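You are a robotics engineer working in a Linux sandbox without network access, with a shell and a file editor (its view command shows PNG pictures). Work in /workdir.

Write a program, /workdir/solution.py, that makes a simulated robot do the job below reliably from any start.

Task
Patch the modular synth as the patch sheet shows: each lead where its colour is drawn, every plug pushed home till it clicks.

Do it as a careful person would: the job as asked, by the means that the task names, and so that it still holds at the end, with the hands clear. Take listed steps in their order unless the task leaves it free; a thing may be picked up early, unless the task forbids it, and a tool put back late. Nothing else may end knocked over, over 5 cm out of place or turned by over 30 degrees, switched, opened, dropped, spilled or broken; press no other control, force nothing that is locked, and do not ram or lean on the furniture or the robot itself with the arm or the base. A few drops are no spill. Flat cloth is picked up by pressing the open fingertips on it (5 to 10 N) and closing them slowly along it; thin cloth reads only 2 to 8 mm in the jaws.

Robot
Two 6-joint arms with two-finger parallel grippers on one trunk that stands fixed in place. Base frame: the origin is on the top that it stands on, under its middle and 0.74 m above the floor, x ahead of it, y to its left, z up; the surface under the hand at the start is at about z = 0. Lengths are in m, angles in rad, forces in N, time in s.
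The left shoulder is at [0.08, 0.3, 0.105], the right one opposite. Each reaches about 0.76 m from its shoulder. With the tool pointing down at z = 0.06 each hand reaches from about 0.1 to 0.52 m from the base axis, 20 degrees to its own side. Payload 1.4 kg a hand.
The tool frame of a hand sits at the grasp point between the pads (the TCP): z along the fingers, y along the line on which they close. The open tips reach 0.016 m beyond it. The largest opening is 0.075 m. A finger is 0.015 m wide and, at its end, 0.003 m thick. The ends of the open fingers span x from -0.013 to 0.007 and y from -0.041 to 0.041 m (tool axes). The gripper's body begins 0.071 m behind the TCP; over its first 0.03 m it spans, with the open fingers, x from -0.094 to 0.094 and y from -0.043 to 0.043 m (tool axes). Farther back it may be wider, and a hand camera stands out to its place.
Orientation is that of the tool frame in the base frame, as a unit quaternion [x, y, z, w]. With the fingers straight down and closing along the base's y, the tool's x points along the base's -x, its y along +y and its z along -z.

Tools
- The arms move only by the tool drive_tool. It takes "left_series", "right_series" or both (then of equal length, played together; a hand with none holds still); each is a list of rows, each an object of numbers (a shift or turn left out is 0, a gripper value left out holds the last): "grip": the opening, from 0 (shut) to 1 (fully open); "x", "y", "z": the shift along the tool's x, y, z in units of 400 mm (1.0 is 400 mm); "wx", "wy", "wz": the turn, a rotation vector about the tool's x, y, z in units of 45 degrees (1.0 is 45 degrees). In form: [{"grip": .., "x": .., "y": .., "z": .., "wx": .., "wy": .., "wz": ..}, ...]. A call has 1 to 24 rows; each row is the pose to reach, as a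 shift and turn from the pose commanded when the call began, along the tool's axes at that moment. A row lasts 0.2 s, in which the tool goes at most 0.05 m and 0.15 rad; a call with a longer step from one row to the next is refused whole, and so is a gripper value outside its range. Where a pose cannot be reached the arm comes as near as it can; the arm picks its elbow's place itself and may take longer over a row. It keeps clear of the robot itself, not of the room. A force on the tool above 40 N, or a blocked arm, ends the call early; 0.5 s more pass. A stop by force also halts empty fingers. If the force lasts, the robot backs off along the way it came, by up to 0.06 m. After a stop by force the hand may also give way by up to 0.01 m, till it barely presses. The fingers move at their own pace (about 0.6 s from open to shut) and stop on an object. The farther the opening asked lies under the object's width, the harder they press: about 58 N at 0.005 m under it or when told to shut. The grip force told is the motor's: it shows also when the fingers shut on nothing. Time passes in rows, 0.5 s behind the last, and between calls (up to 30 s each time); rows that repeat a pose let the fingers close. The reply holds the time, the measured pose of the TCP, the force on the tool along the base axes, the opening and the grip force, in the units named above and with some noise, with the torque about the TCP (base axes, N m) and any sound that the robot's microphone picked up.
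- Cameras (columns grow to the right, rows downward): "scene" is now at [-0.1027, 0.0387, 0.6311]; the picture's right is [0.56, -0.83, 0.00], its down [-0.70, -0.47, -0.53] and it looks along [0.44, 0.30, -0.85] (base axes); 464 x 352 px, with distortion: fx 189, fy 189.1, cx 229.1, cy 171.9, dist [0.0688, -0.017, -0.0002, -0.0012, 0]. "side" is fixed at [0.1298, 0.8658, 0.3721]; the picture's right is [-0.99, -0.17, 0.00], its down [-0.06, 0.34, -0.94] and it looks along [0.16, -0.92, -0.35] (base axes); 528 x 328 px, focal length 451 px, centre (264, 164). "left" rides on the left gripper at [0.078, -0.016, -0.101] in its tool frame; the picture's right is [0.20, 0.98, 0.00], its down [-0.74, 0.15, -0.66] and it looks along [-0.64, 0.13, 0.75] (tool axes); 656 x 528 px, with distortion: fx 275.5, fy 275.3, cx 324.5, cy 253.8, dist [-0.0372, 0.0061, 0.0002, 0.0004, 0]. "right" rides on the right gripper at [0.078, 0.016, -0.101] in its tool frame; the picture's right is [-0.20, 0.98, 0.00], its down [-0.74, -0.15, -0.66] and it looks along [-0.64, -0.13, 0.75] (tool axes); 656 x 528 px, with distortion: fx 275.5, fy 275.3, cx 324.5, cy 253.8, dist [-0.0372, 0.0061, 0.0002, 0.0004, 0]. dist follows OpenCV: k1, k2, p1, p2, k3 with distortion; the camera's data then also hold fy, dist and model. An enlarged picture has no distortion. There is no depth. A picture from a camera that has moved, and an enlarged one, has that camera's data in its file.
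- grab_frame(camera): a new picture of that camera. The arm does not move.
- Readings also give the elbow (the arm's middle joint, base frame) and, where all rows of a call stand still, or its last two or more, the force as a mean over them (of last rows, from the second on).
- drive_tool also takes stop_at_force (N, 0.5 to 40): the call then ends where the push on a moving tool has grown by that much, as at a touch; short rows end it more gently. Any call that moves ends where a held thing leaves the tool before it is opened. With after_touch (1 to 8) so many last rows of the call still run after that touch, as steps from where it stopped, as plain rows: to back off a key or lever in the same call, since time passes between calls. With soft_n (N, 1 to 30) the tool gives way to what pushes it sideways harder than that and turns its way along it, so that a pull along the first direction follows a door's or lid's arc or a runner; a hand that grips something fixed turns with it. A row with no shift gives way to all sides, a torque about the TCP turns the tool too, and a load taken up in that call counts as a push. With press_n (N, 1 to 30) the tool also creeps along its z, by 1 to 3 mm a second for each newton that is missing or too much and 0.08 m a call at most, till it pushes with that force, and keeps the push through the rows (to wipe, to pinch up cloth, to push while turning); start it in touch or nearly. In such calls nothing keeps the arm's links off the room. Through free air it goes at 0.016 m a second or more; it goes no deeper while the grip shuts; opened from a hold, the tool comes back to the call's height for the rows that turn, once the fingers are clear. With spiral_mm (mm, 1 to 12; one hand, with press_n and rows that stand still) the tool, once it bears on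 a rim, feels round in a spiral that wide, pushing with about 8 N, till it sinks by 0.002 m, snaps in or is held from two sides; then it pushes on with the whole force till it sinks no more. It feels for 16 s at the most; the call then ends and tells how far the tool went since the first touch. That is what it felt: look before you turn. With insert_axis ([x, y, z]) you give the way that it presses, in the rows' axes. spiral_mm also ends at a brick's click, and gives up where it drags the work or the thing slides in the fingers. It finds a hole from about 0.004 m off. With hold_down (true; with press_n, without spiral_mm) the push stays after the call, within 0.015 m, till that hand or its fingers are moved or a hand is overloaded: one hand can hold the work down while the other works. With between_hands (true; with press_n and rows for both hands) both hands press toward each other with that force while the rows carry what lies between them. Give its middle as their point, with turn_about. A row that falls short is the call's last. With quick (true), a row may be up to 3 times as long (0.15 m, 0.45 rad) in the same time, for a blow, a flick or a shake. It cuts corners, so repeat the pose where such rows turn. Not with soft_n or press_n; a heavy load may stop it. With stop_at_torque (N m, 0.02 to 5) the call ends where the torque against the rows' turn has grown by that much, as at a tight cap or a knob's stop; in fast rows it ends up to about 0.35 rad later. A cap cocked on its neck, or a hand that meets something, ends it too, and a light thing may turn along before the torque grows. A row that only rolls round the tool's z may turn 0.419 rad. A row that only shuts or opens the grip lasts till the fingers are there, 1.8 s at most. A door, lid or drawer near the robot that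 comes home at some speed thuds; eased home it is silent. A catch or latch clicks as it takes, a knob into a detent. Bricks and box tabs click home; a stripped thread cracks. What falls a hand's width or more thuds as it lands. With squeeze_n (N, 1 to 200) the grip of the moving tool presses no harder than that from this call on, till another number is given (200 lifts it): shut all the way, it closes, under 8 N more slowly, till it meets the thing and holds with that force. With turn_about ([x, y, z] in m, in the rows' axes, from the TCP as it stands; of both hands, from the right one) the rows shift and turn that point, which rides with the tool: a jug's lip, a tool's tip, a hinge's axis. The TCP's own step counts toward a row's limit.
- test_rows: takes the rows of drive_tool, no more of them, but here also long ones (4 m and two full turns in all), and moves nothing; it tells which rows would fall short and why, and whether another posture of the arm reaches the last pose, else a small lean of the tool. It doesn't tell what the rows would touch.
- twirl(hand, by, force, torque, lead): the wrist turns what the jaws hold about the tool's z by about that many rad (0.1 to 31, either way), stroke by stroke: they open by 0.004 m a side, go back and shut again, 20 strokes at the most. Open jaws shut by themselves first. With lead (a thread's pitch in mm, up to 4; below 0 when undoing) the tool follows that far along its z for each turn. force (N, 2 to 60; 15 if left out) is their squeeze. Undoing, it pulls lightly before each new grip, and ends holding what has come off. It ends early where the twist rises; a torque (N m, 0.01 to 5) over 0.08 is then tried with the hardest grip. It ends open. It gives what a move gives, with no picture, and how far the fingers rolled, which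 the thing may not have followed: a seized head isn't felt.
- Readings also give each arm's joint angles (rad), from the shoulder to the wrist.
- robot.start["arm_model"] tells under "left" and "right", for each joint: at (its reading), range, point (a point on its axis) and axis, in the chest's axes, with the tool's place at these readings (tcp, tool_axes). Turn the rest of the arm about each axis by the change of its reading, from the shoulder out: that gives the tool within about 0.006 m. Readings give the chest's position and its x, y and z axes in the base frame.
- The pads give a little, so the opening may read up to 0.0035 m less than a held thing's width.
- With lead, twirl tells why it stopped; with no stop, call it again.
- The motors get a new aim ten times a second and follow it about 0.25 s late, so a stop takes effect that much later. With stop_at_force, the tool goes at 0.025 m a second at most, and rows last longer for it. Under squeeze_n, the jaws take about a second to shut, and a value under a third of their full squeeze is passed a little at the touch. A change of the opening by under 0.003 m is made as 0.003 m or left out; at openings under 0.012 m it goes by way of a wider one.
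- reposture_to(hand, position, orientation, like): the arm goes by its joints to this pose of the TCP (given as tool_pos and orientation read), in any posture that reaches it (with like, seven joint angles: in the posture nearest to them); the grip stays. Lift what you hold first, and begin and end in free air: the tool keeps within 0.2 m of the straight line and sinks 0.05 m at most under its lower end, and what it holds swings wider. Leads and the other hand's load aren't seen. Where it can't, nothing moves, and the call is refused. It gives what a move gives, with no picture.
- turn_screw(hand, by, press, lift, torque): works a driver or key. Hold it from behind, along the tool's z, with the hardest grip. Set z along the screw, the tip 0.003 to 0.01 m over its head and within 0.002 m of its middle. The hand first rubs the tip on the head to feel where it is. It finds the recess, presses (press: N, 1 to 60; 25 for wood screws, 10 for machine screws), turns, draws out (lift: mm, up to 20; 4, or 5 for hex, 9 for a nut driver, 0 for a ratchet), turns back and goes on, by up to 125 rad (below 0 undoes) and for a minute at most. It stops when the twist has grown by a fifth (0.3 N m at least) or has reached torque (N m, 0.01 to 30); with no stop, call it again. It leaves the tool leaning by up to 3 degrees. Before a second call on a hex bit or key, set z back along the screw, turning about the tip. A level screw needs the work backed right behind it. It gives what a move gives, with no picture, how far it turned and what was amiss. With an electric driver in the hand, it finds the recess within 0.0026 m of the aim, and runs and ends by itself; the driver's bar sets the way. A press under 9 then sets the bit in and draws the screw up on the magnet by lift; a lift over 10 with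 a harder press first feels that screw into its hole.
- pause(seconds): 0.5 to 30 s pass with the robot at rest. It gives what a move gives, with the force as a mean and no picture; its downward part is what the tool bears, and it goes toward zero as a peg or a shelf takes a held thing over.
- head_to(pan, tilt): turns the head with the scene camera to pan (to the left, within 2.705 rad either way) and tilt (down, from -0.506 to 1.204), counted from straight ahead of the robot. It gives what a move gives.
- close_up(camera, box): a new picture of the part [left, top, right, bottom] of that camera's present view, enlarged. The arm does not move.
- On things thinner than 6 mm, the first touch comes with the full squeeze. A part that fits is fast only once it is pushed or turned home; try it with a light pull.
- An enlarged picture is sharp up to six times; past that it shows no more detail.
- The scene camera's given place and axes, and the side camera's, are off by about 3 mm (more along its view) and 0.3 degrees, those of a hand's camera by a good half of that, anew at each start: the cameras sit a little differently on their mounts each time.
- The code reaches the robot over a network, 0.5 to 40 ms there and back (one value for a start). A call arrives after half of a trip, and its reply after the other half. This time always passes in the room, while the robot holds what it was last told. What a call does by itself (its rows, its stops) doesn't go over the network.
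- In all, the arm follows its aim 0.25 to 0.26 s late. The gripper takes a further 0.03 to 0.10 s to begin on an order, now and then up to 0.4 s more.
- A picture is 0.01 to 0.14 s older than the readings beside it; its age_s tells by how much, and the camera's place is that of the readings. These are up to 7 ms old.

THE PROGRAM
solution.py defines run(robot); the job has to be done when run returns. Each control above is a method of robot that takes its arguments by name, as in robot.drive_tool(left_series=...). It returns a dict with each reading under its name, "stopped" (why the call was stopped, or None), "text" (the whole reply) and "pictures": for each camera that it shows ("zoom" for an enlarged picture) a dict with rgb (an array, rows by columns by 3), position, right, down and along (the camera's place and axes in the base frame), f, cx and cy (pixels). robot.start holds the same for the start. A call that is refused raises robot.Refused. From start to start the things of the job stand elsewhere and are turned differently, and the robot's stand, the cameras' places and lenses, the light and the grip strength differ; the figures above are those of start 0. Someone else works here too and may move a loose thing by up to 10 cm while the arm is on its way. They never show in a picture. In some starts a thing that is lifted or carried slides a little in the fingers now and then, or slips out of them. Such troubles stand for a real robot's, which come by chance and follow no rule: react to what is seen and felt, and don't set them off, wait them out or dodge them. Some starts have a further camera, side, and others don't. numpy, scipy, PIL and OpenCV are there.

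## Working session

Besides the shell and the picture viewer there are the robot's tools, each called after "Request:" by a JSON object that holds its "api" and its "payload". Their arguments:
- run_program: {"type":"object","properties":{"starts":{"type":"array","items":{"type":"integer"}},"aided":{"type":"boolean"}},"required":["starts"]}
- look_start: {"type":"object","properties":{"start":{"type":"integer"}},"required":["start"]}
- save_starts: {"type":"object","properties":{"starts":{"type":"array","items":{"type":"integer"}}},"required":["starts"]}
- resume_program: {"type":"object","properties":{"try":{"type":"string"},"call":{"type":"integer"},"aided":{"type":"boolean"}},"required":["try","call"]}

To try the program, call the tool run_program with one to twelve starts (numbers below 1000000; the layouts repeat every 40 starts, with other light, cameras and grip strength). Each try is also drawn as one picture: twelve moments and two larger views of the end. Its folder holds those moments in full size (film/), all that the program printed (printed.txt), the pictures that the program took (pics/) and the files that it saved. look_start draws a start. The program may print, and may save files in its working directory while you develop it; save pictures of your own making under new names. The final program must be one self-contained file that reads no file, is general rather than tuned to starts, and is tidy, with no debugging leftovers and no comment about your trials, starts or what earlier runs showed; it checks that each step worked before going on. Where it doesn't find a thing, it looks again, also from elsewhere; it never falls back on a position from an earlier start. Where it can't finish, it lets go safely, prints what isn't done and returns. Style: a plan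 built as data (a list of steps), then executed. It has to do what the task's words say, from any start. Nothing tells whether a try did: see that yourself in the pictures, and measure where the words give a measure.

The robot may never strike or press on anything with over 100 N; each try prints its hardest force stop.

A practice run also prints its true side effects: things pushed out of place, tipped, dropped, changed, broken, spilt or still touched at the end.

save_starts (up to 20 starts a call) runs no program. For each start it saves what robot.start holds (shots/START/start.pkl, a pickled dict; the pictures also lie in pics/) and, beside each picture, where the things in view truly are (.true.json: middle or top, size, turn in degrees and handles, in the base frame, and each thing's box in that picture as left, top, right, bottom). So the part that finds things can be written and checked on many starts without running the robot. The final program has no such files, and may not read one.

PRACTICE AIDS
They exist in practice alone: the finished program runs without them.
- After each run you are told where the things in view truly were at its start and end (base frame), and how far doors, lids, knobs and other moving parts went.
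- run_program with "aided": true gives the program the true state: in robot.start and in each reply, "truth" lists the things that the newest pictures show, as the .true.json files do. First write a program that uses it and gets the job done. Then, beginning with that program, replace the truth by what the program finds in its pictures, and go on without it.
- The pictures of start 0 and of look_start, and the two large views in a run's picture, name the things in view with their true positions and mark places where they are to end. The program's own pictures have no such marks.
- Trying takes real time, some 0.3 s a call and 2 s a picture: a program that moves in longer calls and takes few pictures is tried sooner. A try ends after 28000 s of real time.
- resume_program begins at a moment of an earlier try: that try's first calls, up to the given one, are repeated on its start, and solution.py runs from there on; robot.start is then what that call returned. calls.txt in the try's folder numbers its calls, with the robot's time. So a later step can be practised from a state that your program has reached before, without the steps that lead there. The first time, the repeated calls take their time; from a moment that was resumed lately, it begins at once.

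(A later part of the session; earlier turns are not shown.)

Request:
{"api": "run_program", "payload": {"starts": [29,38,39,43,46,50,52,53,54,55,56,57]}}

```text
start 29: the program ran to its end; ended at 1048 s after 1012 calls; force stops 3, the hardest at 44 N; side effects: none; picture: runs/042_start29/film.png
truly, at the start (base frame, m): yellow synth lead middle [0.233, 0.428, 0.003]; yellow patch plug middle [0.232, 0.323, 0.006], turned 170.0 degrees; yellow patch plug middle [0.269, 0.329, 0.006], turned 50.0 degrees; red synth lead middle [0.265, 0.092, 0.003]; red patch plug middle [0.194, 0.17, 0.006], turned -167.0 degrees; red patch plug middle [0.227, 0.19, 0.006], turned 63.0 degrees; blue synth lead middle [0.248, 0.009, 0.004]; blue patch plug middle [0.29, 0.108, 0.009], turned -129.0 degrees; blue patch plug middle [0.334, 0.073, 0.006], turned 179.0 degrees; green synth lead middle [0.306, 0.323, 0.003]; green patch plug middle [0.286, 0.22, 0.006], turned 80.0 degrees; green patch plug middle [0.324, 0.219, 0.006], turned 166.0 degrees; sequencer knob middle [0.448, 0.277, 0.103], turned to 135.0 degrees (shut 0.0, open 270.0); oscillator knob middle [0.448, 0.221, 0.103], turned to 0.0 degrees (shut 0.0, open 270.0); black piano key middle [0.448, -0.27, 0.014], turned -89.0 degrees; black piano key middle [0.443, -0.229, 0.014], turned -90.0 degrees
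truly, at the end (base frame, m): yellow synth lead middle [0.331, 0.271, 0.111]; yellow patch plug middle [0.419, 0.232, 0.079], turned -105.0 degrees; yellow patch plug middle [0.418, 0.288, 0.079], turned -56.0 degrees; red synth lead middle [0.31, 0.208, 0.066]; red patch plug middle [0.394, 0.178, 0.053], turned -4.0 degrees; red patch plug middle [0.394, 0.207, 0.053], turned 126.0 degrees; blue synth lead middle [0.367, 0.15, 0.066]; blue patch plug middle [0.42, 0.098, 0.079], turned 134.0 degrees; blue patch plug middle [0.419, 0.154, 0.079], turned 118.0 degrees; green synth lead middle [0.324, 0.113, 0.048]; green patch plug middle [0.395, 0.053, 0.053], turned 141.0 degrees; green patch plug middle [0.394, 0.151, 0.053], turned -54.0 degrees; white piano key middle [0.309, -0.264, 0.008], turned -91.0 degrees; white piano key middle [0.309, -0.213, 0.008], turned -90.0 degrees; white piano key middle [0.308, -0.162, 0.008], turned -90.0 degrees; white piano key middle [0.306, -0.111, 0.008], turned -90.0 degrees
truly, parts that move: sequencer knob turns from 0 (shut) to 270 (open) degrees: 135 at the start, 135 to 135 on the way, 135 at the end; oscillator knob turns from 0 (shut) to 270 (open) degrees: 0 at the start, 0 to 0 on the way, 0 at the end; filter knob turns from 0 (shut) to 270 (open) degrees: 270 at the start, 270 to 270 on the way, 270 at the end; wobbler knob turns from 0 (shut) to 270 (open) degrees: 135 at the start, 135 to 135 on the way, 135 at the end; output knob turns from 0 (shut) to 270 (open) degrees: 0 at the start, 0 to 0 on the way, 0 at the end
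red into filter in: the plug didn't click
All leads are patched.

start 38: the program ran to its end; ended at 892 s after 834 calls; force stops 0; side effects: none; picture: runs/042_start38/film.png
truly, at the start (base frame, m): yellow synth lead middle [0.197, 0.331, 0.003]; yellow patch plug middle [0.176, 0.227, 0.006], turned 160.0 degrees; yellow patch plug middle [0.214, 0.227, 0.006], turned 40.0 degrees; red synth lead middle [0.257, -0.054, 0.006]; red patch plug middle [0.245, 0.035, 0.006], turned 170.0 degrees; red patch plug middle [0.282, 0.032, 0.006], turned 3.0 degrees; blue synth lead middle [0.28, 0.016, 0.003]; blue patch plug middle [0.299, 0.12, 0.006], turned -5.0 degrees; blue patch plug middle [0.334, 0.106, 0.006], turned 48.0 degrees; green synth lead middle [0.328, 0.354, 0.003]; green patch plug middle [0.293, 0.254, 0.006], turned 74.0 degrees; green patch plug middle [0.331, 0.248, 0.006], turned 158.0 degrees; sequencer knob middle [0.466, 0.253, 0.103], turned to 135.0 degrees (shut 0.0, open 270.0); oscillator knob middle [0.461, 0.197, 0.103], turned to 0.0 degrees (shut 0.0, open 270.0); black piano key middle [0.448, -0.27, 0.014], turned -89.0 degrees; black piano key middle [0.443, -0.229, 0.014], turned -90.0 degrees
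truly, at the end (base frame, m): yellow synth lead middle [0.347, 0.255, 0.118]; yellow patch plug middle [0.433, 0.211, 0.079], turned -95.0 degrees; yellow patch plug middle [0.438, 0.266, 0.079], turned -66.0 degrees; red synth lead middle [0.349, 0.161, 0.063]; red patch plug middle [0.403, 0.16, 0.053], turned -174.0 degrees; red patch plug middle [0.405, 0.189, 0.053], turned 116.0 degrees; blue synth lead middle [0.369, 0.104, 0.054]; blue patch plug middle [0.421, 0.077, 0.079], turned 139.0 degrees; blue patch plug middle [0.426, 0.133, 0.079], turned 116.0 degrees; green synth lead middle [0.344, 0.12, 0.059]; green patch plug middle [0.391, 0.035, 0.053], turned 177.0 degrees; green patch plug middle [0.4, 0.133, 0.053], turned -74.0 degrees; white piano key middle [0.309, -0.264, 0.008], turned -91.0 degrees; white piano key middle [0.309, -0.213, 0.008], turned -90.0 degrees; white piano key middle [0.308, -0.162, 0.008], turned -90.0 degrees; white piano key middle [0.306, -0.111, 0.008], turned -90.0 degrees
truly, parts that move: sequencer knob turns from 0 (shut) to 270 (open) degrees: 135 at the start, 135 to 135 on the way, 135 at the end; oscillator knob turns from 0 (shut) to 270 (open) degrees: 0 at the start, 0 to 0 on the way, 0 at the end; filter knob turns from 0 (shut) to 270 (open) degrees: 270 at the start, 270 to 270 on the way, 270 at the end; output knob turns from 0 (shut) to 270 (open) degrees: 0 at the start, 0 to 0 on the way, 0 at the end; wobbler knob turns from 0 (shut) to 270 (open) degrees: 135 at the start, 135 to 135 on the way, 135 at the end
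blue into wobbler sine: the plug lay where it can't be gripped and has been raked out first
blue into wobbler sine: the plug lay where it can't be gripped and has been raked out first
All leads are patched.

start 39: the program ran to its end; ended at 883 s after 817 calls; force stops 1, the hardest at 40 N; side effects: none; picture: runs/042_start39/film.png
truly, at the start (base frame, m): yellow synth lead middle [0.217, 0.325, 0.003]; yellow patch plug middle [0.21, 0.22, 0.006], turned 168.0 degrees; yellow patch plug middle [0.248, 0.224, 0.006], turned 48.0 degrees; red synth lead middle [0.203, -0.031, 0.003]; red patch plug middle [0.217, 0.073, 0.006], turned 151.0 degrees; red patch plug middle [0.253, 0.062, 0.006], turned 5.0 degrees; blue synth lead middle [0.333, -0.042, 0.002]; blue patch plug middle [0.316, 0.055, 0.006], turned 73.0 degrees; blue patch plug middle [0.353, 0.061, 0.006], turned 79.0 degrees; green synth lead middle [0.295, 0.324, 0.003]; green patch plug middle [0.298, 0.218, 0.006], turned 95.0 degrees; green patch plug middle [0.335, 0.226, 0.006], turned 179.0 degrees; sequencer knob middle [0.448, 0.263, 0.103], turned to 135.0 degrees (shut 0.0, open 270.0); oscillator knob middle [0.449, 0.207, 0.103], turned to 0.0 degrees (shut 0.0, open 270.0); black piano key middle [0.448, -0.27, 0.014], turned -89.0 degrees; black piano key middle [0.443, -0.229, 0.014], turned -90.0 degrees
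truly, at the end (base frame, m): yellow synth lead middle [0.329, 0.252, 0.118]; yellow patch plug middle [0.419, 0.217, 0.079], turned -89.0 degrees; yellow patch plug middle [0.418, 0.273, 0.079], turned -56.0 degrees; red synth lead middle [0.309, 0.195, 0.071]; red patch plug middle [0.394, 0.164, 0.053], turned 116.0 degrees; red patch plug middle [0.394, 0.192, 0.053], turned 125.0 degrees; blue synth lead middle [0.362, 0.112, 0.057]; blue patch plug middle [0.42, 0.139, 0.079], turned 128.0 degrees; blue patch plug middle [0.421, 0.084, 0.079], turned 37.0 degrees; green synth lead middle [0.311, 0.09, 0.08]; green patch plug middle [0.395, 0.137, 0.053], turned -66.0 degrees; green patch plug middle [0.397, 0.038, 0.053], turned 29.0 degrees; white piano key middle [0.309, -0.264, 0.008], turned -91.0 degrees; white piano key middle [0.309, -0.213, 0.008], turned -90.0 degrees; white piano key middle [0.308, -0.162, 0.008], turned -90.0 degrees; white piano key middle [0.306, -0.111, 0.008], turned -90.0 degrees
truly, parts that move: sequencer knob turns from 0 (shut) to 270 (open) degrees: 135 at the start, 135 to 135 on the way, 135 at the end; oscillator knob turns from 0 (shut) to 270 (open) degrees: 0 at the start, 0 to 0 on the way, 0 at the end; filter knob turns from 0 (shut) to 270 (open) degrees: 270 at the start, 270 to 270 on the way, 270 at the end; wobbler knob turns from 0 (shut) to 270 (open) degrees: 135 at the start, 135 to 135 on the way, 135 at the end; output knob turns from 0 (shut) to 270 (open) degrees: 0 at the start, 0 to 0 on the way, 0 at the end
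green into filter out: something holds the left hand back
All leads are patched.

start 43: the program ran to its end; ended at 998 s after 922 calls; force stops 2, the hardest at 40 N; side effects: none; picture: runs/042_start43/film.png
truly, at the start (base frame, m): yellow synth lead middle [0.17, 0.368, 0.003]; yellow patch plug middle [0.209, 0.27, 0.006], turned -167.0 degrees; yellow patch plug middle [0.241, 0.291, 0.006], turned 73.0 degrees; red synth lead middle [0.237, 0.072, 0.003]; red patch plug middle [0.181, 0.161, 0.006], turned -169.0 degrees; red patch plug middle [0.216, 0.175, 0.006], turned 45.0 degrees; blue synth lead middle [0.323, 0.046, 0.003]; blue patch plug middle [0.279, 0.141, 0.006], turned 28.0 degrees; blue patch plug middle [0.316, 0.151, 0.006], turned 74.0 degrees; green synth lead middle [0.275, 0.318, 0.003]; green patch plug middle [0.268, 0.213, 0.006], turned 86.0 degrees; green patch plug middle [0.305, 0.217, 0.006], turned 173.0 degrees; sequencer knob middle [0.439, 0.299, 0.103], turned to 135.0 degrees (shut 0.0, open 270.0); oscillator knob middle [0.437, 0.244, 0.103], turned to -0.0 degrees (shut 0.0, open 270.0); filter knob middle [0.436, 0.188, 0.103], turned to 270.0 degrees (shut 0.0, open 270.0); black piano key middle [0.448, -0.27, 0.014], turned -89.0 degrees
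truly, at the end (base frame, m): yellow synth lead middle [0.352, 0.302, 0.057]; yellow patch plug middle [0.417, 0.255, 0.079], turned -90.0 degrees; yellow patch plug middle [0.418, 0.311, 0.079], turned -63.0 degrees; red synth lead middle [0.303, 0.236, 0.08]; red patch plug middle [0.39, 0.203, 0.053], turned 114.0 degrees; red patch plug middle [0.391, 0.231, 0.053], turned 101.0 degrees; blue synth lead middle [0.365, 0.123, 0.072]; blue patch plug middle [0.415, 0.177, 0.079], turned 121.0 degrees; blue patch plug middle [0.413, 0.121, 0.079], turned -94.0 degrees; green synth lead middle [0.308, 0.132, 0.057]; green patch plug middle [0.387, 0.077, 0.053], turned -129.0 degrees; green patch plug middle [0.389, 0.175, 0.053], turned -61.0 degrees; white piano key middle [0.309, -0.264, 0.008], turned -91.0 degrees; white piano key middle [0.309, -0.213, 0.008], turned -90.0 degrees; white piano key middle [0.308, -0.162, 0.008], turned -90.0 degrees; sequencer knob middle [0.448, 0.299, 0.103], turned to 135.0 degrees (shut 0.0, open 270.0)
truly, parts that move: sequencer knob turns from 0 (shut) to 270 (open) degrees: 135 at the start, 135 to 135 on the way, 135 at the end; oscillator knob turns from 0 (shut) to 270 (open) degrees: -0 at the start, -0 to -0 on the way, 0 at the end; filter knob turns from 0 (shut) to 270 (open) degrees: 270 at the start, 270 to 270 on the way, 270 at the end; wobbler knob turns from 0 (shut) to 270 (open) degrees: 135 at the start, 135 to 135 on the way, 135 at the end; output knob turns from 0 (shut) to 270 (open) degrees: 0 at the start, 0 to 0 on the way, 0 at the end
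blue into wobbler sine: the left arm was stopped: stopped in row 8 (left hand): the force on the tool passed its limit at 40 N (the readings are from after the stop); the commanded pose is now the measured one
green into output in: the plug lay where it can't be gripped and has been raked out first
green into output in: something holds the left hand back
All leads are patched.

start 46: the program ran to its end; ended at 791 s after 770 calls; force stops 0; side effects: none; picture: runs/042_start46/film.png
truly, at the start (base frame, m): yellow synth lead middle [0.271, 0.447, 0.003]; yellow patch plug middle [0.241, 0.346, 0.006], turned 154.0 degrees; yellow patch plug middle [0.279, 0.342, 0.006], turned 34.0 degrees; red synth lead middle [0.216, 0.059, 0.003]; red patch plug middle [0.205, 0.164, 0.006], turned 164.0 degrees; red patch plug middle [0.243, 0.162, 0.006], turned 19.0 degrees; blue synth lead middle [0.345, 0.042, 0.003]; blue patch plug middle [0.298, 0.136, 0.006], turned 30.0 degrees; blue patch plug middle [0.335, 0.146, 0.006], turned 76.0 degrees; green synth lead middle [0.328, 0.327, 0.003]; green patch plug middle [0.287, 0.23, 0.006], turned 71.0 degrees; green patch plug middle [0.324, 0.222, 0.006], turned 154.0 degrees; oscillator knob middle [0.448, 0.266, 0.103], turned to 0.0 degrees (shut 0.0, open 270.0); sequencer knob middle [0.449, 0.322, 0.103], turned to 135.0 degrees (shut 0.0, open 270.0); filter knob middle [0.447, 0.21, 0.103], turned to 270.0 degrees (shut 0.0, open 270.0); modular synth middle [0.443, 0.21, 0.063], turned -91.0 degrees
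truly, at the end (base frame, m): yellow synth lead middle [0.331, 0.319, 0.115]; yellow patch plug middle [0.419, 0.278, 0.079], turned -97.0 degrees; yellow patch plug middle [0.42, 0.334, 0.079], turned -62.0 degrees; red synth lead middle [0.306, 0.23, 0.092]; red patch plug middle [0.392, 0.225, 0.053], turned -157.0 degrees; red patch plug middle [0.392, 0.254, 0.054], turned 130.0 degrees; blue synth lead middle [0.377, 0.201, 0.073]; blue patch plug middle [0.417, 0.2, 0.079], turned 123.0 degrees; blue patch plug middle [0.416, 0.144, 0.079], turned -59.0 degrees; green synth lead middle [0.322, 0.183, 0.081]; green patch plug middle [0.389, 0.1, 0.053], turned 164.0 degrees; green patch plug middle [0.391, 0.198, 0.053], turned -58.0 degrees; white piano key middle [0.309, -0.264, 0.008], turned -91.0 degrees; white piano key middle [0.309, -0.213, 0.008], turned -90.0 degrees; white piano key middle [0.308, -0.162, 0.008], turned -90.0 degrees; sequencer knob middle [0.449, 0.322, 0.103], turned to 135.0 degrees (shut 0.0, open 270.0)
truly, parts that move: oscillator knob turns from 0 (shut) to 270 (open) degrees: 0 at the start, 0 to 0 on the way, 0 at the end; sequencer knob turns from 0 (shut) to 270 (open) degrees: 135 at the start, 135 to 135 on the way, 135 at the end; filter knob turns from 0 (shut) to 270 (open) degrees: 270 at the start, 270 to 270 on the way, 270 at the end; wobbler knob turns from 0 (shut) to 270 (open) degrees: 135 at the start, 135 to 135 on the way, 135 at the end; output knob turns from 0 (shut) to 270 (open) degrees: 0 at the start, 0 to 0 on the way, 0 at the end
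All leads are patched.

start 50: the program ran to its end; ended at 1069 s after 1024 calls; force stops 1, the hardest at 40 N; side effects: none; picture: runs/042_start50/film.png
truly, at the start (base frame, m): yellow synth lead middle [0.222, 0.401, 0.003]; yellow patch plug middle [0.241, 0.297, 0.006], turned -178.0 degrees; yellow patch plug middle [0.276, 0.311, 0.006], turned 62.0 degrees; red synth lead middle [0.185, 0.01, 0.003]; red patch plug middle [0.185, 0.116, 0.006], turned 158.0 degrees; red patch plug middle [0.222, 0.109, 0.006], turned 13.0 degrees; blue synth lead middle [0.342, -0.027, 0.003]; blue patch plug middle [0.311, 0.073, 0.006], turned 21.0 degrees; blue patch plug middle [0.349, 0.078, 0.006], turned 67.0 degrees; green synth lead middle [0.312, 0.3, 0.003]; green patch plug middle [0.31, 0.195, 0.006], turned 89.0 degrees; green patch plug middle [0.347, 0.201, 0.006], turned 176.0 degrees; oscillator knob middle [0.445, 0.272, 0.103], turned to 0.0 degrees (shut 0.0, open 270.0); sequencer knob middle [0.443, 0.328, 0.103], turned to 134.9 degrees (shut 0.0, open 270.0); filter knob middle [0.448, 0.216, 0.103], turned to 270.0 degrees (shut 0.0, open 270.0); modular synth middle [0.444, 0.216, 0.063], turned -87.0 degrees
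truly, at the end (base frame, m): yellow synth lead middle [0.349, 0.32, 0.056]; yellow patch plug middle [0.415, 0.282, 0.079], turned -89.0 degrees; yellow patch plug middle [0.413, 0.338, 0.079], turned -56.0 degrees; red synth lead middle [0.302, 0.253, 0.085]; red patch plug middle [0.392, 0.227, 0.053], turned 132.0 degrees; red patch plug middle [0.391, 0.256, 0.053], turned 111.0 degrees; blue synth lead middle [0.37, 0.156, 0.044]; blue patch plug middle [0.421, 0.148, 0.079], turned -161.0 degrees; blue patch plug middle [0.419, 0.204, 0.079], turned 113.0 degrees; green synth lead middle [0.311, 0.149, 0.08]; green patch plug middle [0.394, 0.2, 0.053], turned -53.0 degrees; green patch plug middle [0.398, 0.102, 0.053], turned -8.0 degrees; white piano key middle [0.309, -0.264, 0.008], turned -91.0 degrees; white piano key middle [0.309, -0.213, 0.008], turned -90.0 degrees; sequencer knob middle [0.443, 0.328, 0.103], turned to 134.9 degrees (shut 0.0, open 270.0); white piano key middle [0.308, -0.162, 0.008], turned -90.0 degrees
truly, parts that move: oscillator knob turns from 0 (shut) to 270 (open) degrees: 0 at the start, 0 to 0 on the way, 0 at the end; sequencer knob turns from 0 (shut) to 270 (open) degrees: 134.9 at the start, 134.9 to 134.9 on the way, 134.9 at the end; filter knob turns from 0 (shut) to 270 (open) degrees: 270 at the start, 270 to 270 on the way, 270 at the end; wobbler knob turns from 0 (shut) to 270 (open) degrees: 135 at the start, 135 to 135 on the way, 135 at the end; output knob turns from 0 (shut) to 270 (open) degrees: 0 at the start, 0 to 0 on the way, 0 at the end
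green into output in: the left hand's opening reads 0.6 mm: it has no proper hold
green into output in: the left hand's camera doesn't show the green plug where it should be
green into output in: the left hand's opening reads 0.0 mm: it has no proper hold
green into output in: the plug lay where it can't be gripped and has been raked out first
green into output in: the left hand's opening reads 2.7 mm: it has no proper hold
green into output in: the plug lay awkwardly and goes to a freer place first
All leads are patched.

start 52: the program ran to its end; ended at 904 s after 851 calls; force stops 0; side effects: none; picture: runs/042_start52/film.png
truly, at the start (base frame, m): yellow synth lead middle [0.221, 0.362, 0.003]; yellow patch plug middle [0.218, 0.256, 0.006], turned 169.0 degrees; yellow patch plug middle [0.255, 0.262, 0.006], turned 50.0 degrees; red synth lead middle [0.193, 0.034, 0.003]; red patch plug middle [0.199, 0.139, 0.006], turned 155.0 degrees; red patch plug middle [0.235, 0.131, 0.006], turned 9.0 degrees; blue synth lead middle [0.289, 0.041, 0.003]; blue patch plug middle [0.295, 0.146, 0.006], turned 0.0 degrees; blue patch plug middle [0.332, 0.137, 0.006], turned 46.0 degrees; green synth lead middle [0.305, 0.383, 0.003]; green patch plug middle [0.289, 0.279, 0.006], turned 84.0 degrees; green patch plug middle [0.327, 0.279, 0.006], turned 168.0 degrees; sequencer knob middle [0.464, 0.246, 0.103], turned to 135.0 degrees (shut 0.0, open 270.0); oscillator knob middle [0.458, 0.19, 0.103], turned to 0.0 degrees (shut 0.0, open 270.0); black piano key middle [0.448, -0.27, 0.014], turned -89.0 degrees; black piano key middle [0.443, -0.229, 0.014], turned -90.0 degrees
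truly, at the end (base frame, m): yellow synth lead middle [0.378, 0.259, 0.059]; yellow patch plug middle [0.43, 0.204, 0.079], turned -106.0 degrees; yellow patch plug middle [0.435, 0.26, 0.079], turned -70.0 degrees; red synth lead middle [0.314, 0.186, 0.067]; red patch plug middle [0.399, 0.154, 0.053], turned 72.0 degrees; red patch plug middle [0.402, 0.182, 0.053], turned 96.0 degrees; blue synth lead middle [0.383, 0.081, 0.058]; blue patch plug middle [0.422, 0.127, 0.079], turned 109.0 degrees; blue patch plug middle [0.416, 0.071, 0.079], turned -58.0 degrees; green synth lead middle [0.333, 0.09, 0.053]; green patch plug middle [0.386, 0.029, 0.053], turned 0.0 degrees; green patch plug middle [0.396, 0.127, 0.053], turned -72.0 degrees; white piano key middle [0.309, -0.264, 0.008], turned -91.0 degrees; white piano key middle [0.309, -0.213, 0.008], turned -90.0 degrees; white piano key middle [0.308, -0.162, 0.008], turned -90.0 degrees; white piano key middle [0.306, -0.111, 0.008], turned -90.0 degrees
truly, parts that move: sequencer knob turns from 0 (shut) to 270 (open) degrees: 135 at the start, 135 to 135 on the way, 135 at the end; oscillator knob turns from 0 (shut) to 270 (open) degrees: 0 at the start, 0 to 0 on the way, 0 at the end; filter knob turns from 0 (shut) to 270 (open) degrees: 270 at the start, 270 to 270 on the way, 270 at the end; wobbler knob turns from 0 (shut) to 270 (open) degrees: 135 at the start, 135 to 135 on the way, 135 at the end; output knob turns from 0 (shut) to 270 (open) degrees: 0 at the start, 0 to 0 on the way, 0 at the end
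All leads are patched.

start 53: the program ran to its end; ended at 809 s after 787 calls; force stops 0; side effects: none; picture: runs/042_start53/film.png
truly, at the start (base frame, m): yellow synth lead middle [0.244, 0.337, 0.003]; yellow patch plug middle [0.21, 0.238, 0.006], turned 152.0 degrees; yellow patch plug middle [0.247, 0.232, 0.006], turned 32.0 degrees; red synth lead middle [0.198, -0.054, 0.003]; red patch plug middle [0.24, 0.043, 0.006], turned 135.0 degrees; red patch plug middle [0.272, 0.022, 0.006], turned -11.0 degrees; blue synth lead middle [0.313, 0.057, 0.003]; blue patch plug middle [0.254, 0.145, 0.006], turned 38.0 degrees; blue patch plug middle [0.289, 0.16, 0.006], turned 88.0 degrees; green synth lead middle [0.312, 0.381, 0.003]; green patch plug middle [0.288, 0.279, 0.006], turned 80.0 degrees; green patch plug middle [0.326, 0.277, 0.006], turned 164.0 degrees; sequencer knob middle [0.458, 0.271, 0.103], turned to 135.0 degrees (shut 0.0, open 270.0); oscillator knob middle [0.453, 0.215, 0.103], turned to 0.0 degrees (shut 0.0, open 270.0); black piano key middle [0.448, -0.27, 0.014], turned -89.0 degrees; black piano key middle [0.443, -0.229, 0.014], turned -90.0 degrees
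truly, at the end (base frame, m): yellow synth lead middle [0.365, 0.269, 0.056]; yellow patch plug middle [0.424, 0.229, 0.079], turned -102.0 degrees; yellow patch plug middle [0.43, 0.285, 0.079], turned -67.0 degrees; red synth lead middle [0.397, 0.216, 0.083]; red patch plug middle [0.394, 0.179, 0.053], turned -94.0 degrees; red patch plug middle [0.397, 0.208, 0.053], turned 98.0 degrees; blue synth lead middle [0.355, 0.133, 0.057]; blue patch plug middle [0.411, 0.096, 0.079], turned 91.0 degrees; blue patch plug middle [0.416, 0.152, 0.079], turned 115.0 degrees; green synth lead middle [0.314, 0.119, 0.052]; green patch plug middle [0.381, 0.054, 0.053], turned -116.0 degrees; green patch plug middle [0.391, 0.152, 0.053], turned -60.0 degrees; white piano key middle [0.309, -0.264, 0.008], turned -91.0 degrees; white piano key middle [0.309, -0.213, 0.008], turned -90.0 degrees; white piano key middle [0.308, -0.162, 0.008], turned -90.0 degrees; white piano key middle [0.306, -0.111, 0.008], turned -90.0 degrees
truly, parts that move: sequencer knob turns from 0 (shut) to 270 (open) degrees: 135 at the start, 135 to 135 on the way, 135 at the end; oscillator knob turns from 0 (shut) to 270 (open) degrees: 0 at the start, 0 to 0 on the way, 0 at the end; filter knob turns from 0 (shut) to 270 (open) degrees: 270 at the start, 270 to 270 on the way, 270 at the end; wobbler knob turns from 0 (shut) to 270 (open) degrees: 135 at the start, 135 to 135 on the way, 135 at the end; output knob turns from 0 (shut) to 270 (open) degrees: 0 at the start, 0 to 0 on the way, 0 at the end
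All leads are patched.

start 54: the program ran to its end; ended at 938 s after 923 calls; force stops 0; side effects: none; picture: runs/042_start54/film.png
truly, at the start (base frame, m): yellow synth lead middle [0.247, 0.423, 0.004]; yellow patch plug middle [0.217, 0.321, 0.006], turned 174.0 degrees; yellow patch plug middle [0.255, 0.318, 0.006], turned 180.0 degrees; red synth lead middle [0.223, 0.078, 0.003]; red patch plug middle [0.208, 0.183, 0.006], turned 167.0 degrees; red patch plug middle [0.246, 0.181, 0.006], turned 21.0 degrees; blue synth lead middle [0.365, -0.008, 0.003]; blue patch plug middle [0.299, 0.074, 0.006], turned 33.0 degrees; blue patch plug middle [0.332, 0.092, 0.006], turned 30.0 degrees; green synth lead middle [0.277, 0.358, 0.003]; green patch plug middle [0.3, 0.255, 0.006], turned 79.0 degrees; green patch plug middle [0.335, 0.27, 0.006], turned 159.0 degrees; sequencer knob middle [0.456, 0.258, 0.103], turned to 135.0 degrees (shut 0.0, open 270.0); oscillator knob middle [0.455, 0.202, 0.103], turned to 0.0 degrees (shut 0.0, open 270.0); black piano key middle [0.448, -0.27, 0.014], turned -89.0 degrees; black piano key middle [0.443, -0.229, 0.014], turned -90.0 degrees
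truly, at the end (base frame, m): yellow synth lead middle [0.34, 0.258, 0.102]; yellow patch plug middle [0.426, 0.214, 0.079], turned -112.0 degrees; yellow patch plug middle [0.427, 0.27, 0.079], turned -60.0 degrees; red synth lead middle [0.319, 0.2, 0.058]; red patch plug middle [0.398, 0.162, 0.053], turned 84.0 degrees; red patch plug middle [0.399, 0.191, 0.053], turned 122.0 degrees; blue synth lead middle [0.379, 0.085, 0.052]; blue patch plug middle [0.423, 0.136, 0.079], turned 128.0 degrees; blue patch plug middle [0.421, 0.081, 0.079], turned 39.0 degrees; green synth lead middle [0.338, 0.093, 0.052]; green patch plug middle [0.395, 0.036, 0.053], turned -11.0 degrees; green patch plug middle [0.398, 0.135, 0.053], turned -55.0 degrees; white piano key middle [0.309, -0.264, 0.008], turned -91.0 degrees; white piano key middle [0.309, -0.213, 0.008], turned -90.0 degrees; white piano key middle [0.308, -0.162, 0.008], turned -90.0 degrees; white piano key middle [0.306, -0.111, 0.008], turned -90.0 degrees
truly, parts that move: sequencer knob turns from 0 (shut) to 270 (open) degrees: 135 at the start, 135 to 135 on the way, 135 at the end; oscillator knob turns from 0 (shut) to 270 (open) degrees: 0 at the start, 0 to 0 on the way, 0 at the end; filter knob turns from 0 (shut) to 270 (open) degrees: 270 at the start, 270 to 270 on the way, 270 at the end; wobbler knob turns from 0 (shut) to 270 (open) degrees: 135 at the start, 135 to 135 on the way, 135 at the end; output knob turns from 0 (shut) to 270 (open) degrees: 0 at the start, 0 to 0 on the way, 0 at the end
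yellow into sequencer pitch: something holds the right hand back
All leads are patched.

start 55: the program ran to its end; ended at 1552 s after 1439 calls; force stops 2, the hardest at 43 N; side effects: none; picture: runs/042_start55/film.png
truly, at the start (base frame, m): yellow synth lead middle [0.252, 0.346, 0.003]; yellow patch plug middle [0.201, 0.254, 0.006], turned 150.0 degrees; yellow patch plug middle [0.236, 0.241, 0.006], turned 175.0 degrees; red synth lead middle [0.232, 0.026, 0.004]; red patch plug middle [0.184, 0.12, 0.006], turned 21.0 degrees; red patch plug middle [0.21, 0.129, 0.006], turned 19.0 degrees; blue synth lead middle [0.288, 0.039, 0.003]; blue patch plug middle [0.285, 0.145, 0.006], turned 16.0 degrees; blue patch plug middle [0.321, 0.136, 0.006], turned 147.0 degrees; green synth lead middle [0.286, 0.323, 0.003]; green patch plug middle [0.287, 0.217, 0.006], turned -175.0 degrees; green patch plug middle [0.323, 0.225, 0.006], turned -169.0 degrees; sequencer knob middle [0.443, 0.27, 0.103], turned to 135.0 degrees (shut 0.0, open 270.0); oscillator knob middle [0.442, 0.215, 0.103], turned to 0.0 degrees (shut 0.0, open 270.0); black piano key middle [0.448, -0.27, 0.014], turned -89.0 degrees; black piano key middle [0.443, -0.229, 0.014], turned -90.0 degrees
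truly, at the end (base frame, m): yellow synth lead middle [0.352, 0.251, 0.054]; yellow patch plug middle [0.413, 0.226, 0.079], turned -90.0 degrees; yellow patch plug middle [0.413, 0.282, 0.079], turned -58.0 degrees; red synth lead middle [0.336, 0.168, 0.059]; red patch plug middle [0.387, 0.202, 0.053], turned 103.0 degrees; red patch plug middle [0.386, 0.173, 0.053], turned 88.0 degrees; blue synth lead middle [0.385, 0.126, 0.07]; blue patch plug middle [0.412, 0.148, 0.079], turned 111.0 degrees; blue patch plug middle [0.411, 0.092, 0.079], turned -136.0 degrees; green synth lead middle [0.304, 0.097, 0.06]; green patch plug middle [0.385, 0.048, 0.053], turned -67.0 degrees; green patch plug middle [0.385, 0.146, 0.054], turned -64.0 degrees; white piano key middle [0.309, -0.264, 0.008], turned -91.0 degrees; white piano key middle [0.309, -0.213, 0.008], turned -90.0 degrees; white piano key middle [0.308, -0.162, 0.008], turned -90.0 degrees; black piano key middle [0.443, -0.229, 0.014], turned -90.0 degrees
truly, parts that move: sequencer knob turns from 0 (shut) to 270 (open) degrees: 135 at the start, 135 to 135 on the way, 135 at the end; oscillator knob turns from 0 (shut) to 270 (open) degrees: 0 at the start, 0 to 0 on the way, 0 at the end; filter knob turns from 0 (shut) to 270 (open) degrees: 270 at the start, 270 to 270 on the way, 270 at the end; wobbler knob turns from 0 (shut) to 270 (open) degrees: 135 at the start, 135 to 135 on the way, 135 at the end; output knob turns from 0 (shut) to 270 (open) degrees: 0 at the start, 0 to 0 on the way, 0 at the end
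blue into wobbler sine: the plug lay awkwardly and goes to a freer place first
blue into wobbler sine: the plug didn't click
yellow into sequencer pitch: the left hand's opening reads 0.0 mm: it has no proper hold
red into oscillator pulse: the left arm was stopped: stopped in row 4 (left hand): the held thing left the tool; the commanded pose is now the measured one
red into oscillator pulse: the left arm was stopped: stopped in row 8 (left hand): the force on the tool passed its limit at 43 N (the readings are from after the stop); the commanded pose is now the measured one
red into filter in: the left hand's camera doesn't show the red plug where it should be
red into filter in: the plug has slid in the fingers
All leads are patched.

start 56: the program ran to its end; ended at 809 s after 780 calls; force stops 0; side effects: none; picture: runs/042_start56/film.png
truly, at the start (base frame, m): yellow synth lead middle [0.235, 0.377, 0.003]; yellow patch plug middle [0.222, 0.272, 0.006], turned 164.0 degrees; yellow patch plug middle [0.26, 0.275, 0.006], turned 44.0 degrees; red synth lead middle [0.204, 0.066, 0.003]; red patch plug middle [0.176, 0.167, 0.006], turned 174.0 degrees; red patch plug middle [0.213, 0.171, 0.006], turned 28.0 degrees; blue synth lead middle [0.304, 0.041, 0.003]; blue patch plug middle [0.291, 0.145, 0.006], turned 10.0 degrees; blue patch plug middle [0.329, 0.143, 0.006], turned 56.0 degrees; green synth lead middle [0.34, 0.326, 0.003]; green patch plug middle [0.306, 0.227, 0.006], turned 75.0 degrees; green patch plug middle [0.343, 0.221, 0.006], turned 158.0 degrees; sequencer knob middle [0.442, 0.274, 0.103], turned to 135.0 degrees (shut 0.0, open 270.0); oscillator knob middle [0.448, 0.218, 0.103], turned to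 0.0 degrees (shut 0.0, open 270.0); black piano key middle [0.448, -0.27, 0.014], turned -89.0 degrees; black piano key middle [0.443, -0.229, 0.014], turned -90.0 degrees
truly, at the end (base frame, m): yellow synth lead middle [0.326, 0.256, 0.111]; yellow patch plug middle [0.418, 0.226, 0.079], turned -100.0 degrees; red synth lead middle [0.311, 0.201, 0.066]; red patch plug middle [0.397, 0.171, 0.053], turned 112.0 degrees; red patch plug middle [0.394, 0.199, 0.053], turned 132.0 degrees; blue synth lead middle [0.377, 0.113, 0.058]; blue patch plug middle [0.425, 0.149, 0.079], turned 120.0 degrees; blue patch plug middle [0.431, 0.093, 0.079], turned -82.0 degrees; green synth lead middle [0.336, 0.086, 0.05]; green patch plug middle [0.4, 0.144, 0.053], turned -47.0 degrees; green patch plug middle [0.41, 0.046, 0.053], turned -43.0 degrees; white piano key middle [0.309, -0.264, 0.008], turned -91.0 degrees; white piano key middle [0.309, -0.213, 0.008], turned -90.0 degrees; white piano key middle [0.308, -0.162, 0.008], turned -90.0 degrees; sequencer knob middle [0.442, 0.274, 0.103], turned to 135.0 degrees (shut 0.0, open 270.0); white piano key middle [0.306, -0.111, 0.008], turned -90.0 degrees
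truly, parts that move: sequencer knob turns from 0 (shut) to 270 (open) degrees: 135 at the start, 135 to 135 on the way, 135 at the end; oscillator knob turns from 0 (shut) to 270 (open) degrees: 0 at the start, 0 to 0 on the way, 0 at the end; filter knob turns from 0 (shut) to 270 (open) degrees: 270 at the start, 270 to 270 on the way, 270 at the end; wobbler knob turns from 0 (shut) to 270 (open) degrees: 135 at the start, 135 to 135 on the way, 135 at the end; output knob turns from 0 (shut) to 270 (open) degrees: 0 at the start, 0 to 0 on the way, 0 at the end
All leads are patched.

start 57: the program ran to its end; ended at 857 s after 800 calls; force stops 0; side effects: none; picture: runs/042_start57/film.png
truly, at the start (base frame, m): yellow synth lead middle [0.213, 0.339, 0.003]; yellow patch plug middle [0.192, 0.236, 0.006], turned 159.0 degrees; yellow patch plug middle [0.23, 0.235, 0.006], turned 39.0 degrees; red synth lead middle [0.244, -0.031, 0.002]; red patch plug middle [0.231, 0.072, 0.006], turned 171.0 degrees; red patch plug middle [0.269, 0.07, 0.006], turned 6.0 degrees; blue synth lead middle [0.301, 0.055, 0.002]; blue patch plug middle [0.261, 0.154, 0.006], turned 18.0 degrees; blue patch plug middle [0.299, 0.159, 0.006], turned 45.0 degrees; green synth lead middle [0.302, 0.362, 0.003]; green patch plug middle [0.284, 0.259, 0.006], turned 83.0 degrees; green patch plug middle [0.321, 0.259, 0.006], turned 167.0 degrees; sequencer knob middle [0.436, 0.264, 0.103], turned to 135.0 degrees (shut 0.0, open 270.0); oscillator knob middle [0.442, 0.208, 0.103], turned to 0.0 degrees (shut 0.0, open 270.0); black piano key middle [0.448, -0.27, 0.014], turned -89.0 degrees; black piano key middle [0.443, -0.229, 0.014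], turned -90.0 degrees
truly, at the end (base frame, m): yellow synth lead middle [0.321, 0.244, 0.103]; yellow patch plug middle [0.412, 0.215, 0.079], turned -112.0 degrees; yellow patch plug middle [0.405, 0.271, 0.079], turned -54.0 degrees; red synth lead middle [0.325, 0.147, 0.047]; red patch plug middle [0.389, 0.188, 0.053], turned 132.0 degrees; red patch plug middle [0.392, 0.16, 0.053], turned 68.0 degrees; blue synth lead middle [0.37, 0.107, 0.059]; blue patch plug middle [0.42, 0.138, 0.079], turned 133.0 degrees; blue patch plug middle [0.426, 0.083, 0.079], turned -81.0 degrees; green synth lead middle [0.312, 0.082, 0.081]; green patch plug middle [0.406, 0.035, 0.053], turned -145.0 degrees; green patch plug middle [0.395, 0.133, 0.053], turned -67.0 degrees; white piano key middle [0.309, -0.213, 0.008], turned -90.0 degrees; white piano key middle [0.309, -0.264, 0.008], turned -91.0 degrees; white piano key middle [0.308, -0.162, 0.008], turned -90.0 degrees; white piano key middle [0.306, -0.111, 0.008], turned -90.0 degrees
truly, parts that move: sequencer knob turns from 0 (shut) to 270 (open) degrees: 135 at the start, 135 to 135 on the way, 135 at the end; oscillator knob turns from 0 (shut) to 270 (open) degrees: 0 at the start, 0 to 0 on the way, 0 at the end; filter knob turns from 0 (shut) to 270 (open) degrees: 270 at the start, 270 to 270 on the way, 270 at the end; wobbler knob turns from 0 (shut) to 270 (open) degrees: 135 at the start, 135 to 135 on the way, 135 at the end; output knob turns from 0 (shut) to 270 (open) degrees: 0 at the start, 0 to 0 on the way, 0 at the end
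All leads are patched.
```

View /workdir/runs/042_start56/film.png

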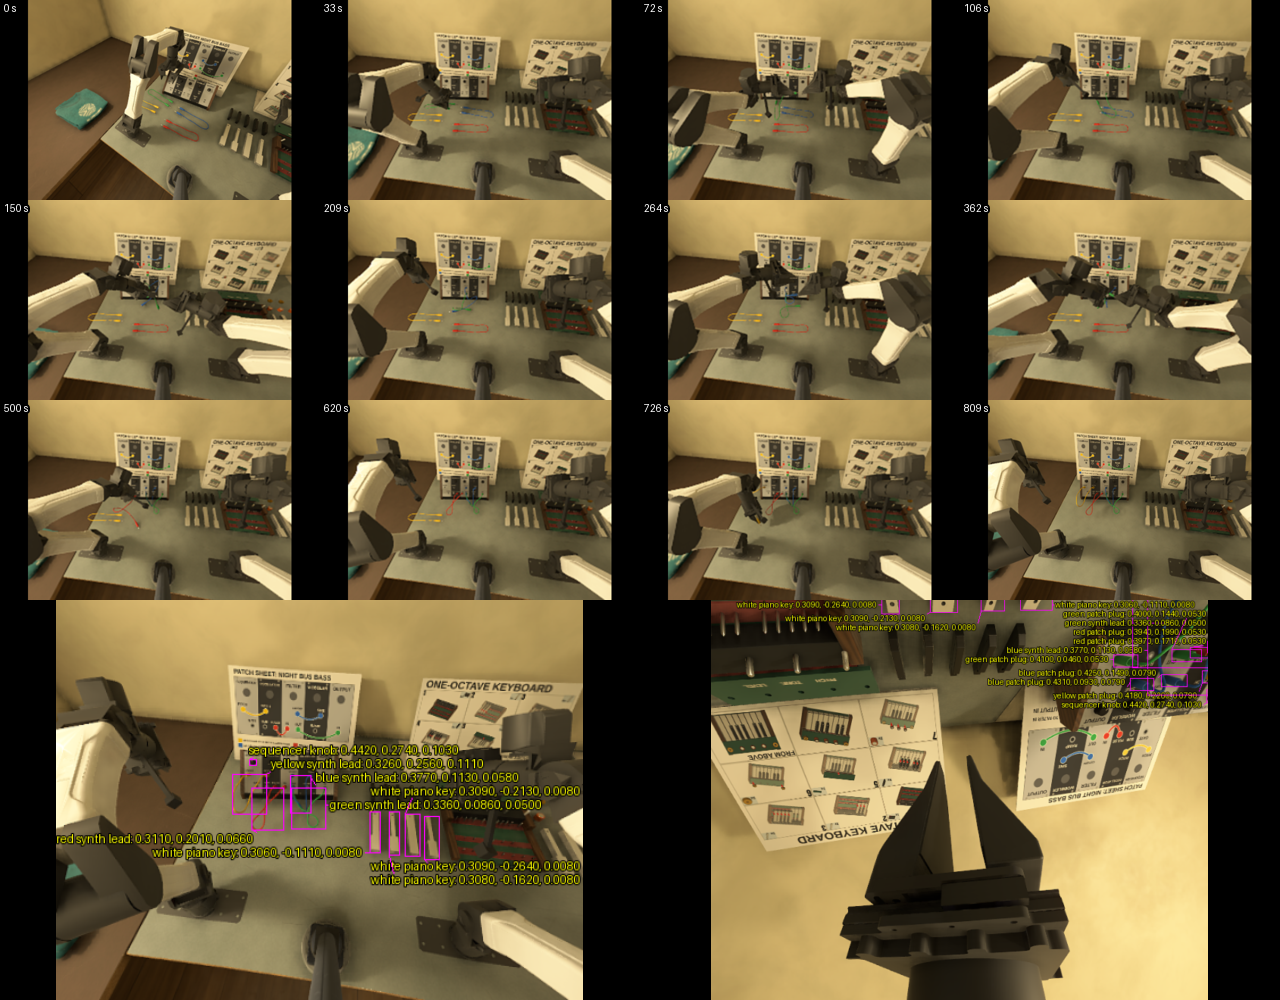

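```bash
cd /workdir/dev; cp -r ../src src_042; cp ../solution.py sol_042.py; cat tr.py; cat sn.py | head -40; cat ../src/z_debug.py; for s in 29 39 43 50 55; do echo == $s; grep -n -B3 -A1 "passed its limit\|the force on the t" ../runs/042_start$s/printed.txt | cut -c1-220; done
```

```text
import sys,re
# tr.py run_start from to   (call numbers) | tr.py run_start  (steps and setbacks)
L=open(f'/workdir/runs/{sys.argv[1]}/trace.txt').read().split('\n')
def short(l):
    l=re.sub(r'\s+',' ',l).replace('[ ','[').replace(' ]',']').replace(', ',',').replace('0.','.').replace('Step(colour=','').replace('jack=','').replace("'",'')
    return re.sub(r'^(\[\d+\]) [\d.]+',r'\1',l)[:int(sys.argv[4]) if len(sys.argv)>4 else 150]
for l in L:
    m=re.match(r'\[(\d+)\]',l)
    if not m: continue
    if len(sys.argv)>2:
        if int(sys.argv[2])<=int(m[1])<=int(sys.argv[3]): print(short(l))
    elif re.search('STEP|SETBACK|lost|draw out|UNSEATED|plan',l): print(short(l.split('loops')[0])[:110])
import re,sys,subprocess
# sn.py run:start:call ... : the survey picture before and the snap at the setback with this call number
ids=[]
for a in sys.argv[1:]:
    r,s,c=a.split(':'); L=open(f'/workdir/runs/{r}_start{s}/trace.txt').read().split('\n')
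    i=next(i for i,l in enumerate(L) if l.startswith(f'[{c}]') and 'SETBACK' in l)
    b=[l for l in L[:i] if 'panel at' in l][-1]
    sn=[l for l in L[i-2:i+2] if ' snap' in l][0]
    ids+= [f"{r}:{s}:{int(re.search(r'<(\d+)>',x)[1])}" for x in (b,sn)]
subprocess.run(['python3','mix.py',','.join(ids),'4','400','320'])


import os, traceback, pickle
np.set_printoptions(precision=3, suppress=True, linewidth=200)
_log = open("trace.txt", "a", buffering=1)
_n = [0, 0]


def _fmt(a):
    if isinstance(a, np.ndarray):
        return str(a.round(1) if abs(a).max() > 1.5 else a.round(3))
    return str(a).replace("np.float64", "").replace("array", "")


def _note(self, *args, picture=None, plug=None, panel=None, table=None):
    tag = ""
    if picture is not None or table is not None:
        _n[0] += 1
        tag = f"<{_n[0]:03d}>"
        os.makedirs("dbg", exist_ok=True)
        if picture is not None:
            im = picture.rgb.astype(np.uint8).copy()
            if plug is not None:
                for part in (BODY, TAPER, rings((0, 1.75), (13, 1.75), (14, 0.6))):
                    cv2.polylines(im, [(cv2.convexHull(picture.project(apply(plug, part)).astype(np.float32)) * 16).astype(np.int32)], True, (255, 0, 255), 1, cv2.LINE_AA, 4)
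            if panel is not None:
                for uv in picture.project(apply(panel, on_panel(list(JACKS.values())))):
                    cv2.circle(im, tuple((uv * 16).astype(int).tolist()), 24, (0, 255, 255), -1, cv2.LINE_AA, 4)
        else:
            tm = self.table
            im = sum(tm.layers[c][..., None] * np.array(col) for c, col in zip(COLOURS, ((255, 0, 0), (0, 255, 0), (60, 100, 255), (255, 255, 0))))
            im = np.clip(im + (1 - tm.open[..., None]) * 50, 0, 255).astype(np.uint8)
            for P in table:
                a, b = tm.shadow(apply(P, [PLUG_TAIL, PLUG_TIP])).astype(int)
                cv2.arrowedLine(im, tuple(a.tolist()), tuple(b.tolist()), (255, 255, 255), 1)
            im = im[::-1, ::-1].copy()
        cv2.imwrite(f"dbg/{_n[0]:03d}.jpg", im[:, :, ::-1])
    print(f"[{_n[1]}] {self.reply['time_s']}", tag, *[_fmt(a) for a in args], file=_log)


def _trace(self, arm, q):
    r = self.reply
    extra = [l for l in r["text"].split("\n") if not l.startswith(("left_", "right_", "chest", "head", "time_s", "left joints allow", "right joints allow"))]
    _note(self, "  ", arm.name, arm.pose()[:3, 3], "err", ((arm.pose()[:3, 3] - arm.forward(q)[:3, 3]) * 1000).round(1).tolist(), "F", r[arm.name + "_ft_force"], "w", arm.opening(), *extra)


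class _Counted:
    def __init__(self, robot):
        self._robot = robot

    def __getattr__(self, name):
        f = getattr(self._robot, name)
        if name in ("start", "Refused"):
            return f

        def g(**k):
            _n[1] += 1
            return f(**k)
        return g


def _snap(self):
    _note(self, "snap", picture=self.scene_view([0.3, 0.13, 0.12], 0.28))


Job.note, Job.trace, Job.snap = _note, _trace, _snap
_run = run


def run(robot):
    try:
        _run(_Counted(robot))
    except Exception:
        print(traceback.format_exc()[-600:])
== 29
== 39
== 43
1:blue into wobbler sine: the left arm was stopped: stopped in row 8 (left hand): the force on the tool passed its limit at 40 N (the readings are from after the stop); the commanded pose is now the measured one
2-green into output in: the plug lay where it can't be gripped and has been raked out first
== 50
== 55
2-blue into wobbler sine: the plug didn't click
3-yellow into sequencer pitch: the left hand's opening reads 0.0 mm: it has no proper hold
4-red into oscillator pulse: the left arm was stopped: stopped in row 4 (left hand): the held thing left the tool; the commanded pose is now the measured one
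5:red into oscillator pulse: the left arm was stopped: stopped in row 8 (left hand): the force on the tool passed its limit at 43 N (the readings are from after the stop); the commanded pose is now the measured one
6-red into filter in: the left hand's camera doesn't show the red plug where it should be
```

```bash
cd /workdir/dev; cat > fin.py <<'EOF'
import sys,glob,re,cv2,numpy as np
# fin.py run [starts] : the last panel picture of each try, cropped
run=sys.argv[1]
ds=sorted(glob.glob(f'/workdir/runs/{run}_start*'),key=lambda d:int(d.split('start')[-1]))
if len(sys.argv)>2: ds=[d for d in ds if d.split('start')[-1] in sys.argv[2].split(',')]
ims=[]
for d in ds:
    ps=sorted(glob.glob(d+'/pics/*zoom*.png'),key=lambda p:int(re.search(r'(\d+)_',p.split('/')[-1])[1]))
    im=cv2.imread(ps[-4]); h,w=im.shape[:2]
    im=im[int(h*0.36):int(h*0.95),int(w*0.2):int(w*0.8)]
    im=cv2.resize(im,(500,370),interpolation=cv2.INTER_CUBIC)
    im=np.clip(im*(150/np.percentile(im,80)),0,255).astype(np.uint8)
    cv2.putText(im,d.split('start')[-1],(5,20),0,0.7,(255,255,255),2); ims.append(im)
while len(ims)%3: ims.append(ims[0]*0)
cv2.imwrite('v/a.png',np.vstack([np.hstack(ims[i:i+3]) for i in range(0,len(ims),3)]))
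EOF
ls ../runs/042_start56/pics | tail -6; python3 fin.py 042
```

```text
832_zoom.json
832_zoom.png
833_zoom.json
833_zoom.png
834_zoom.json
834_zoom.png
```

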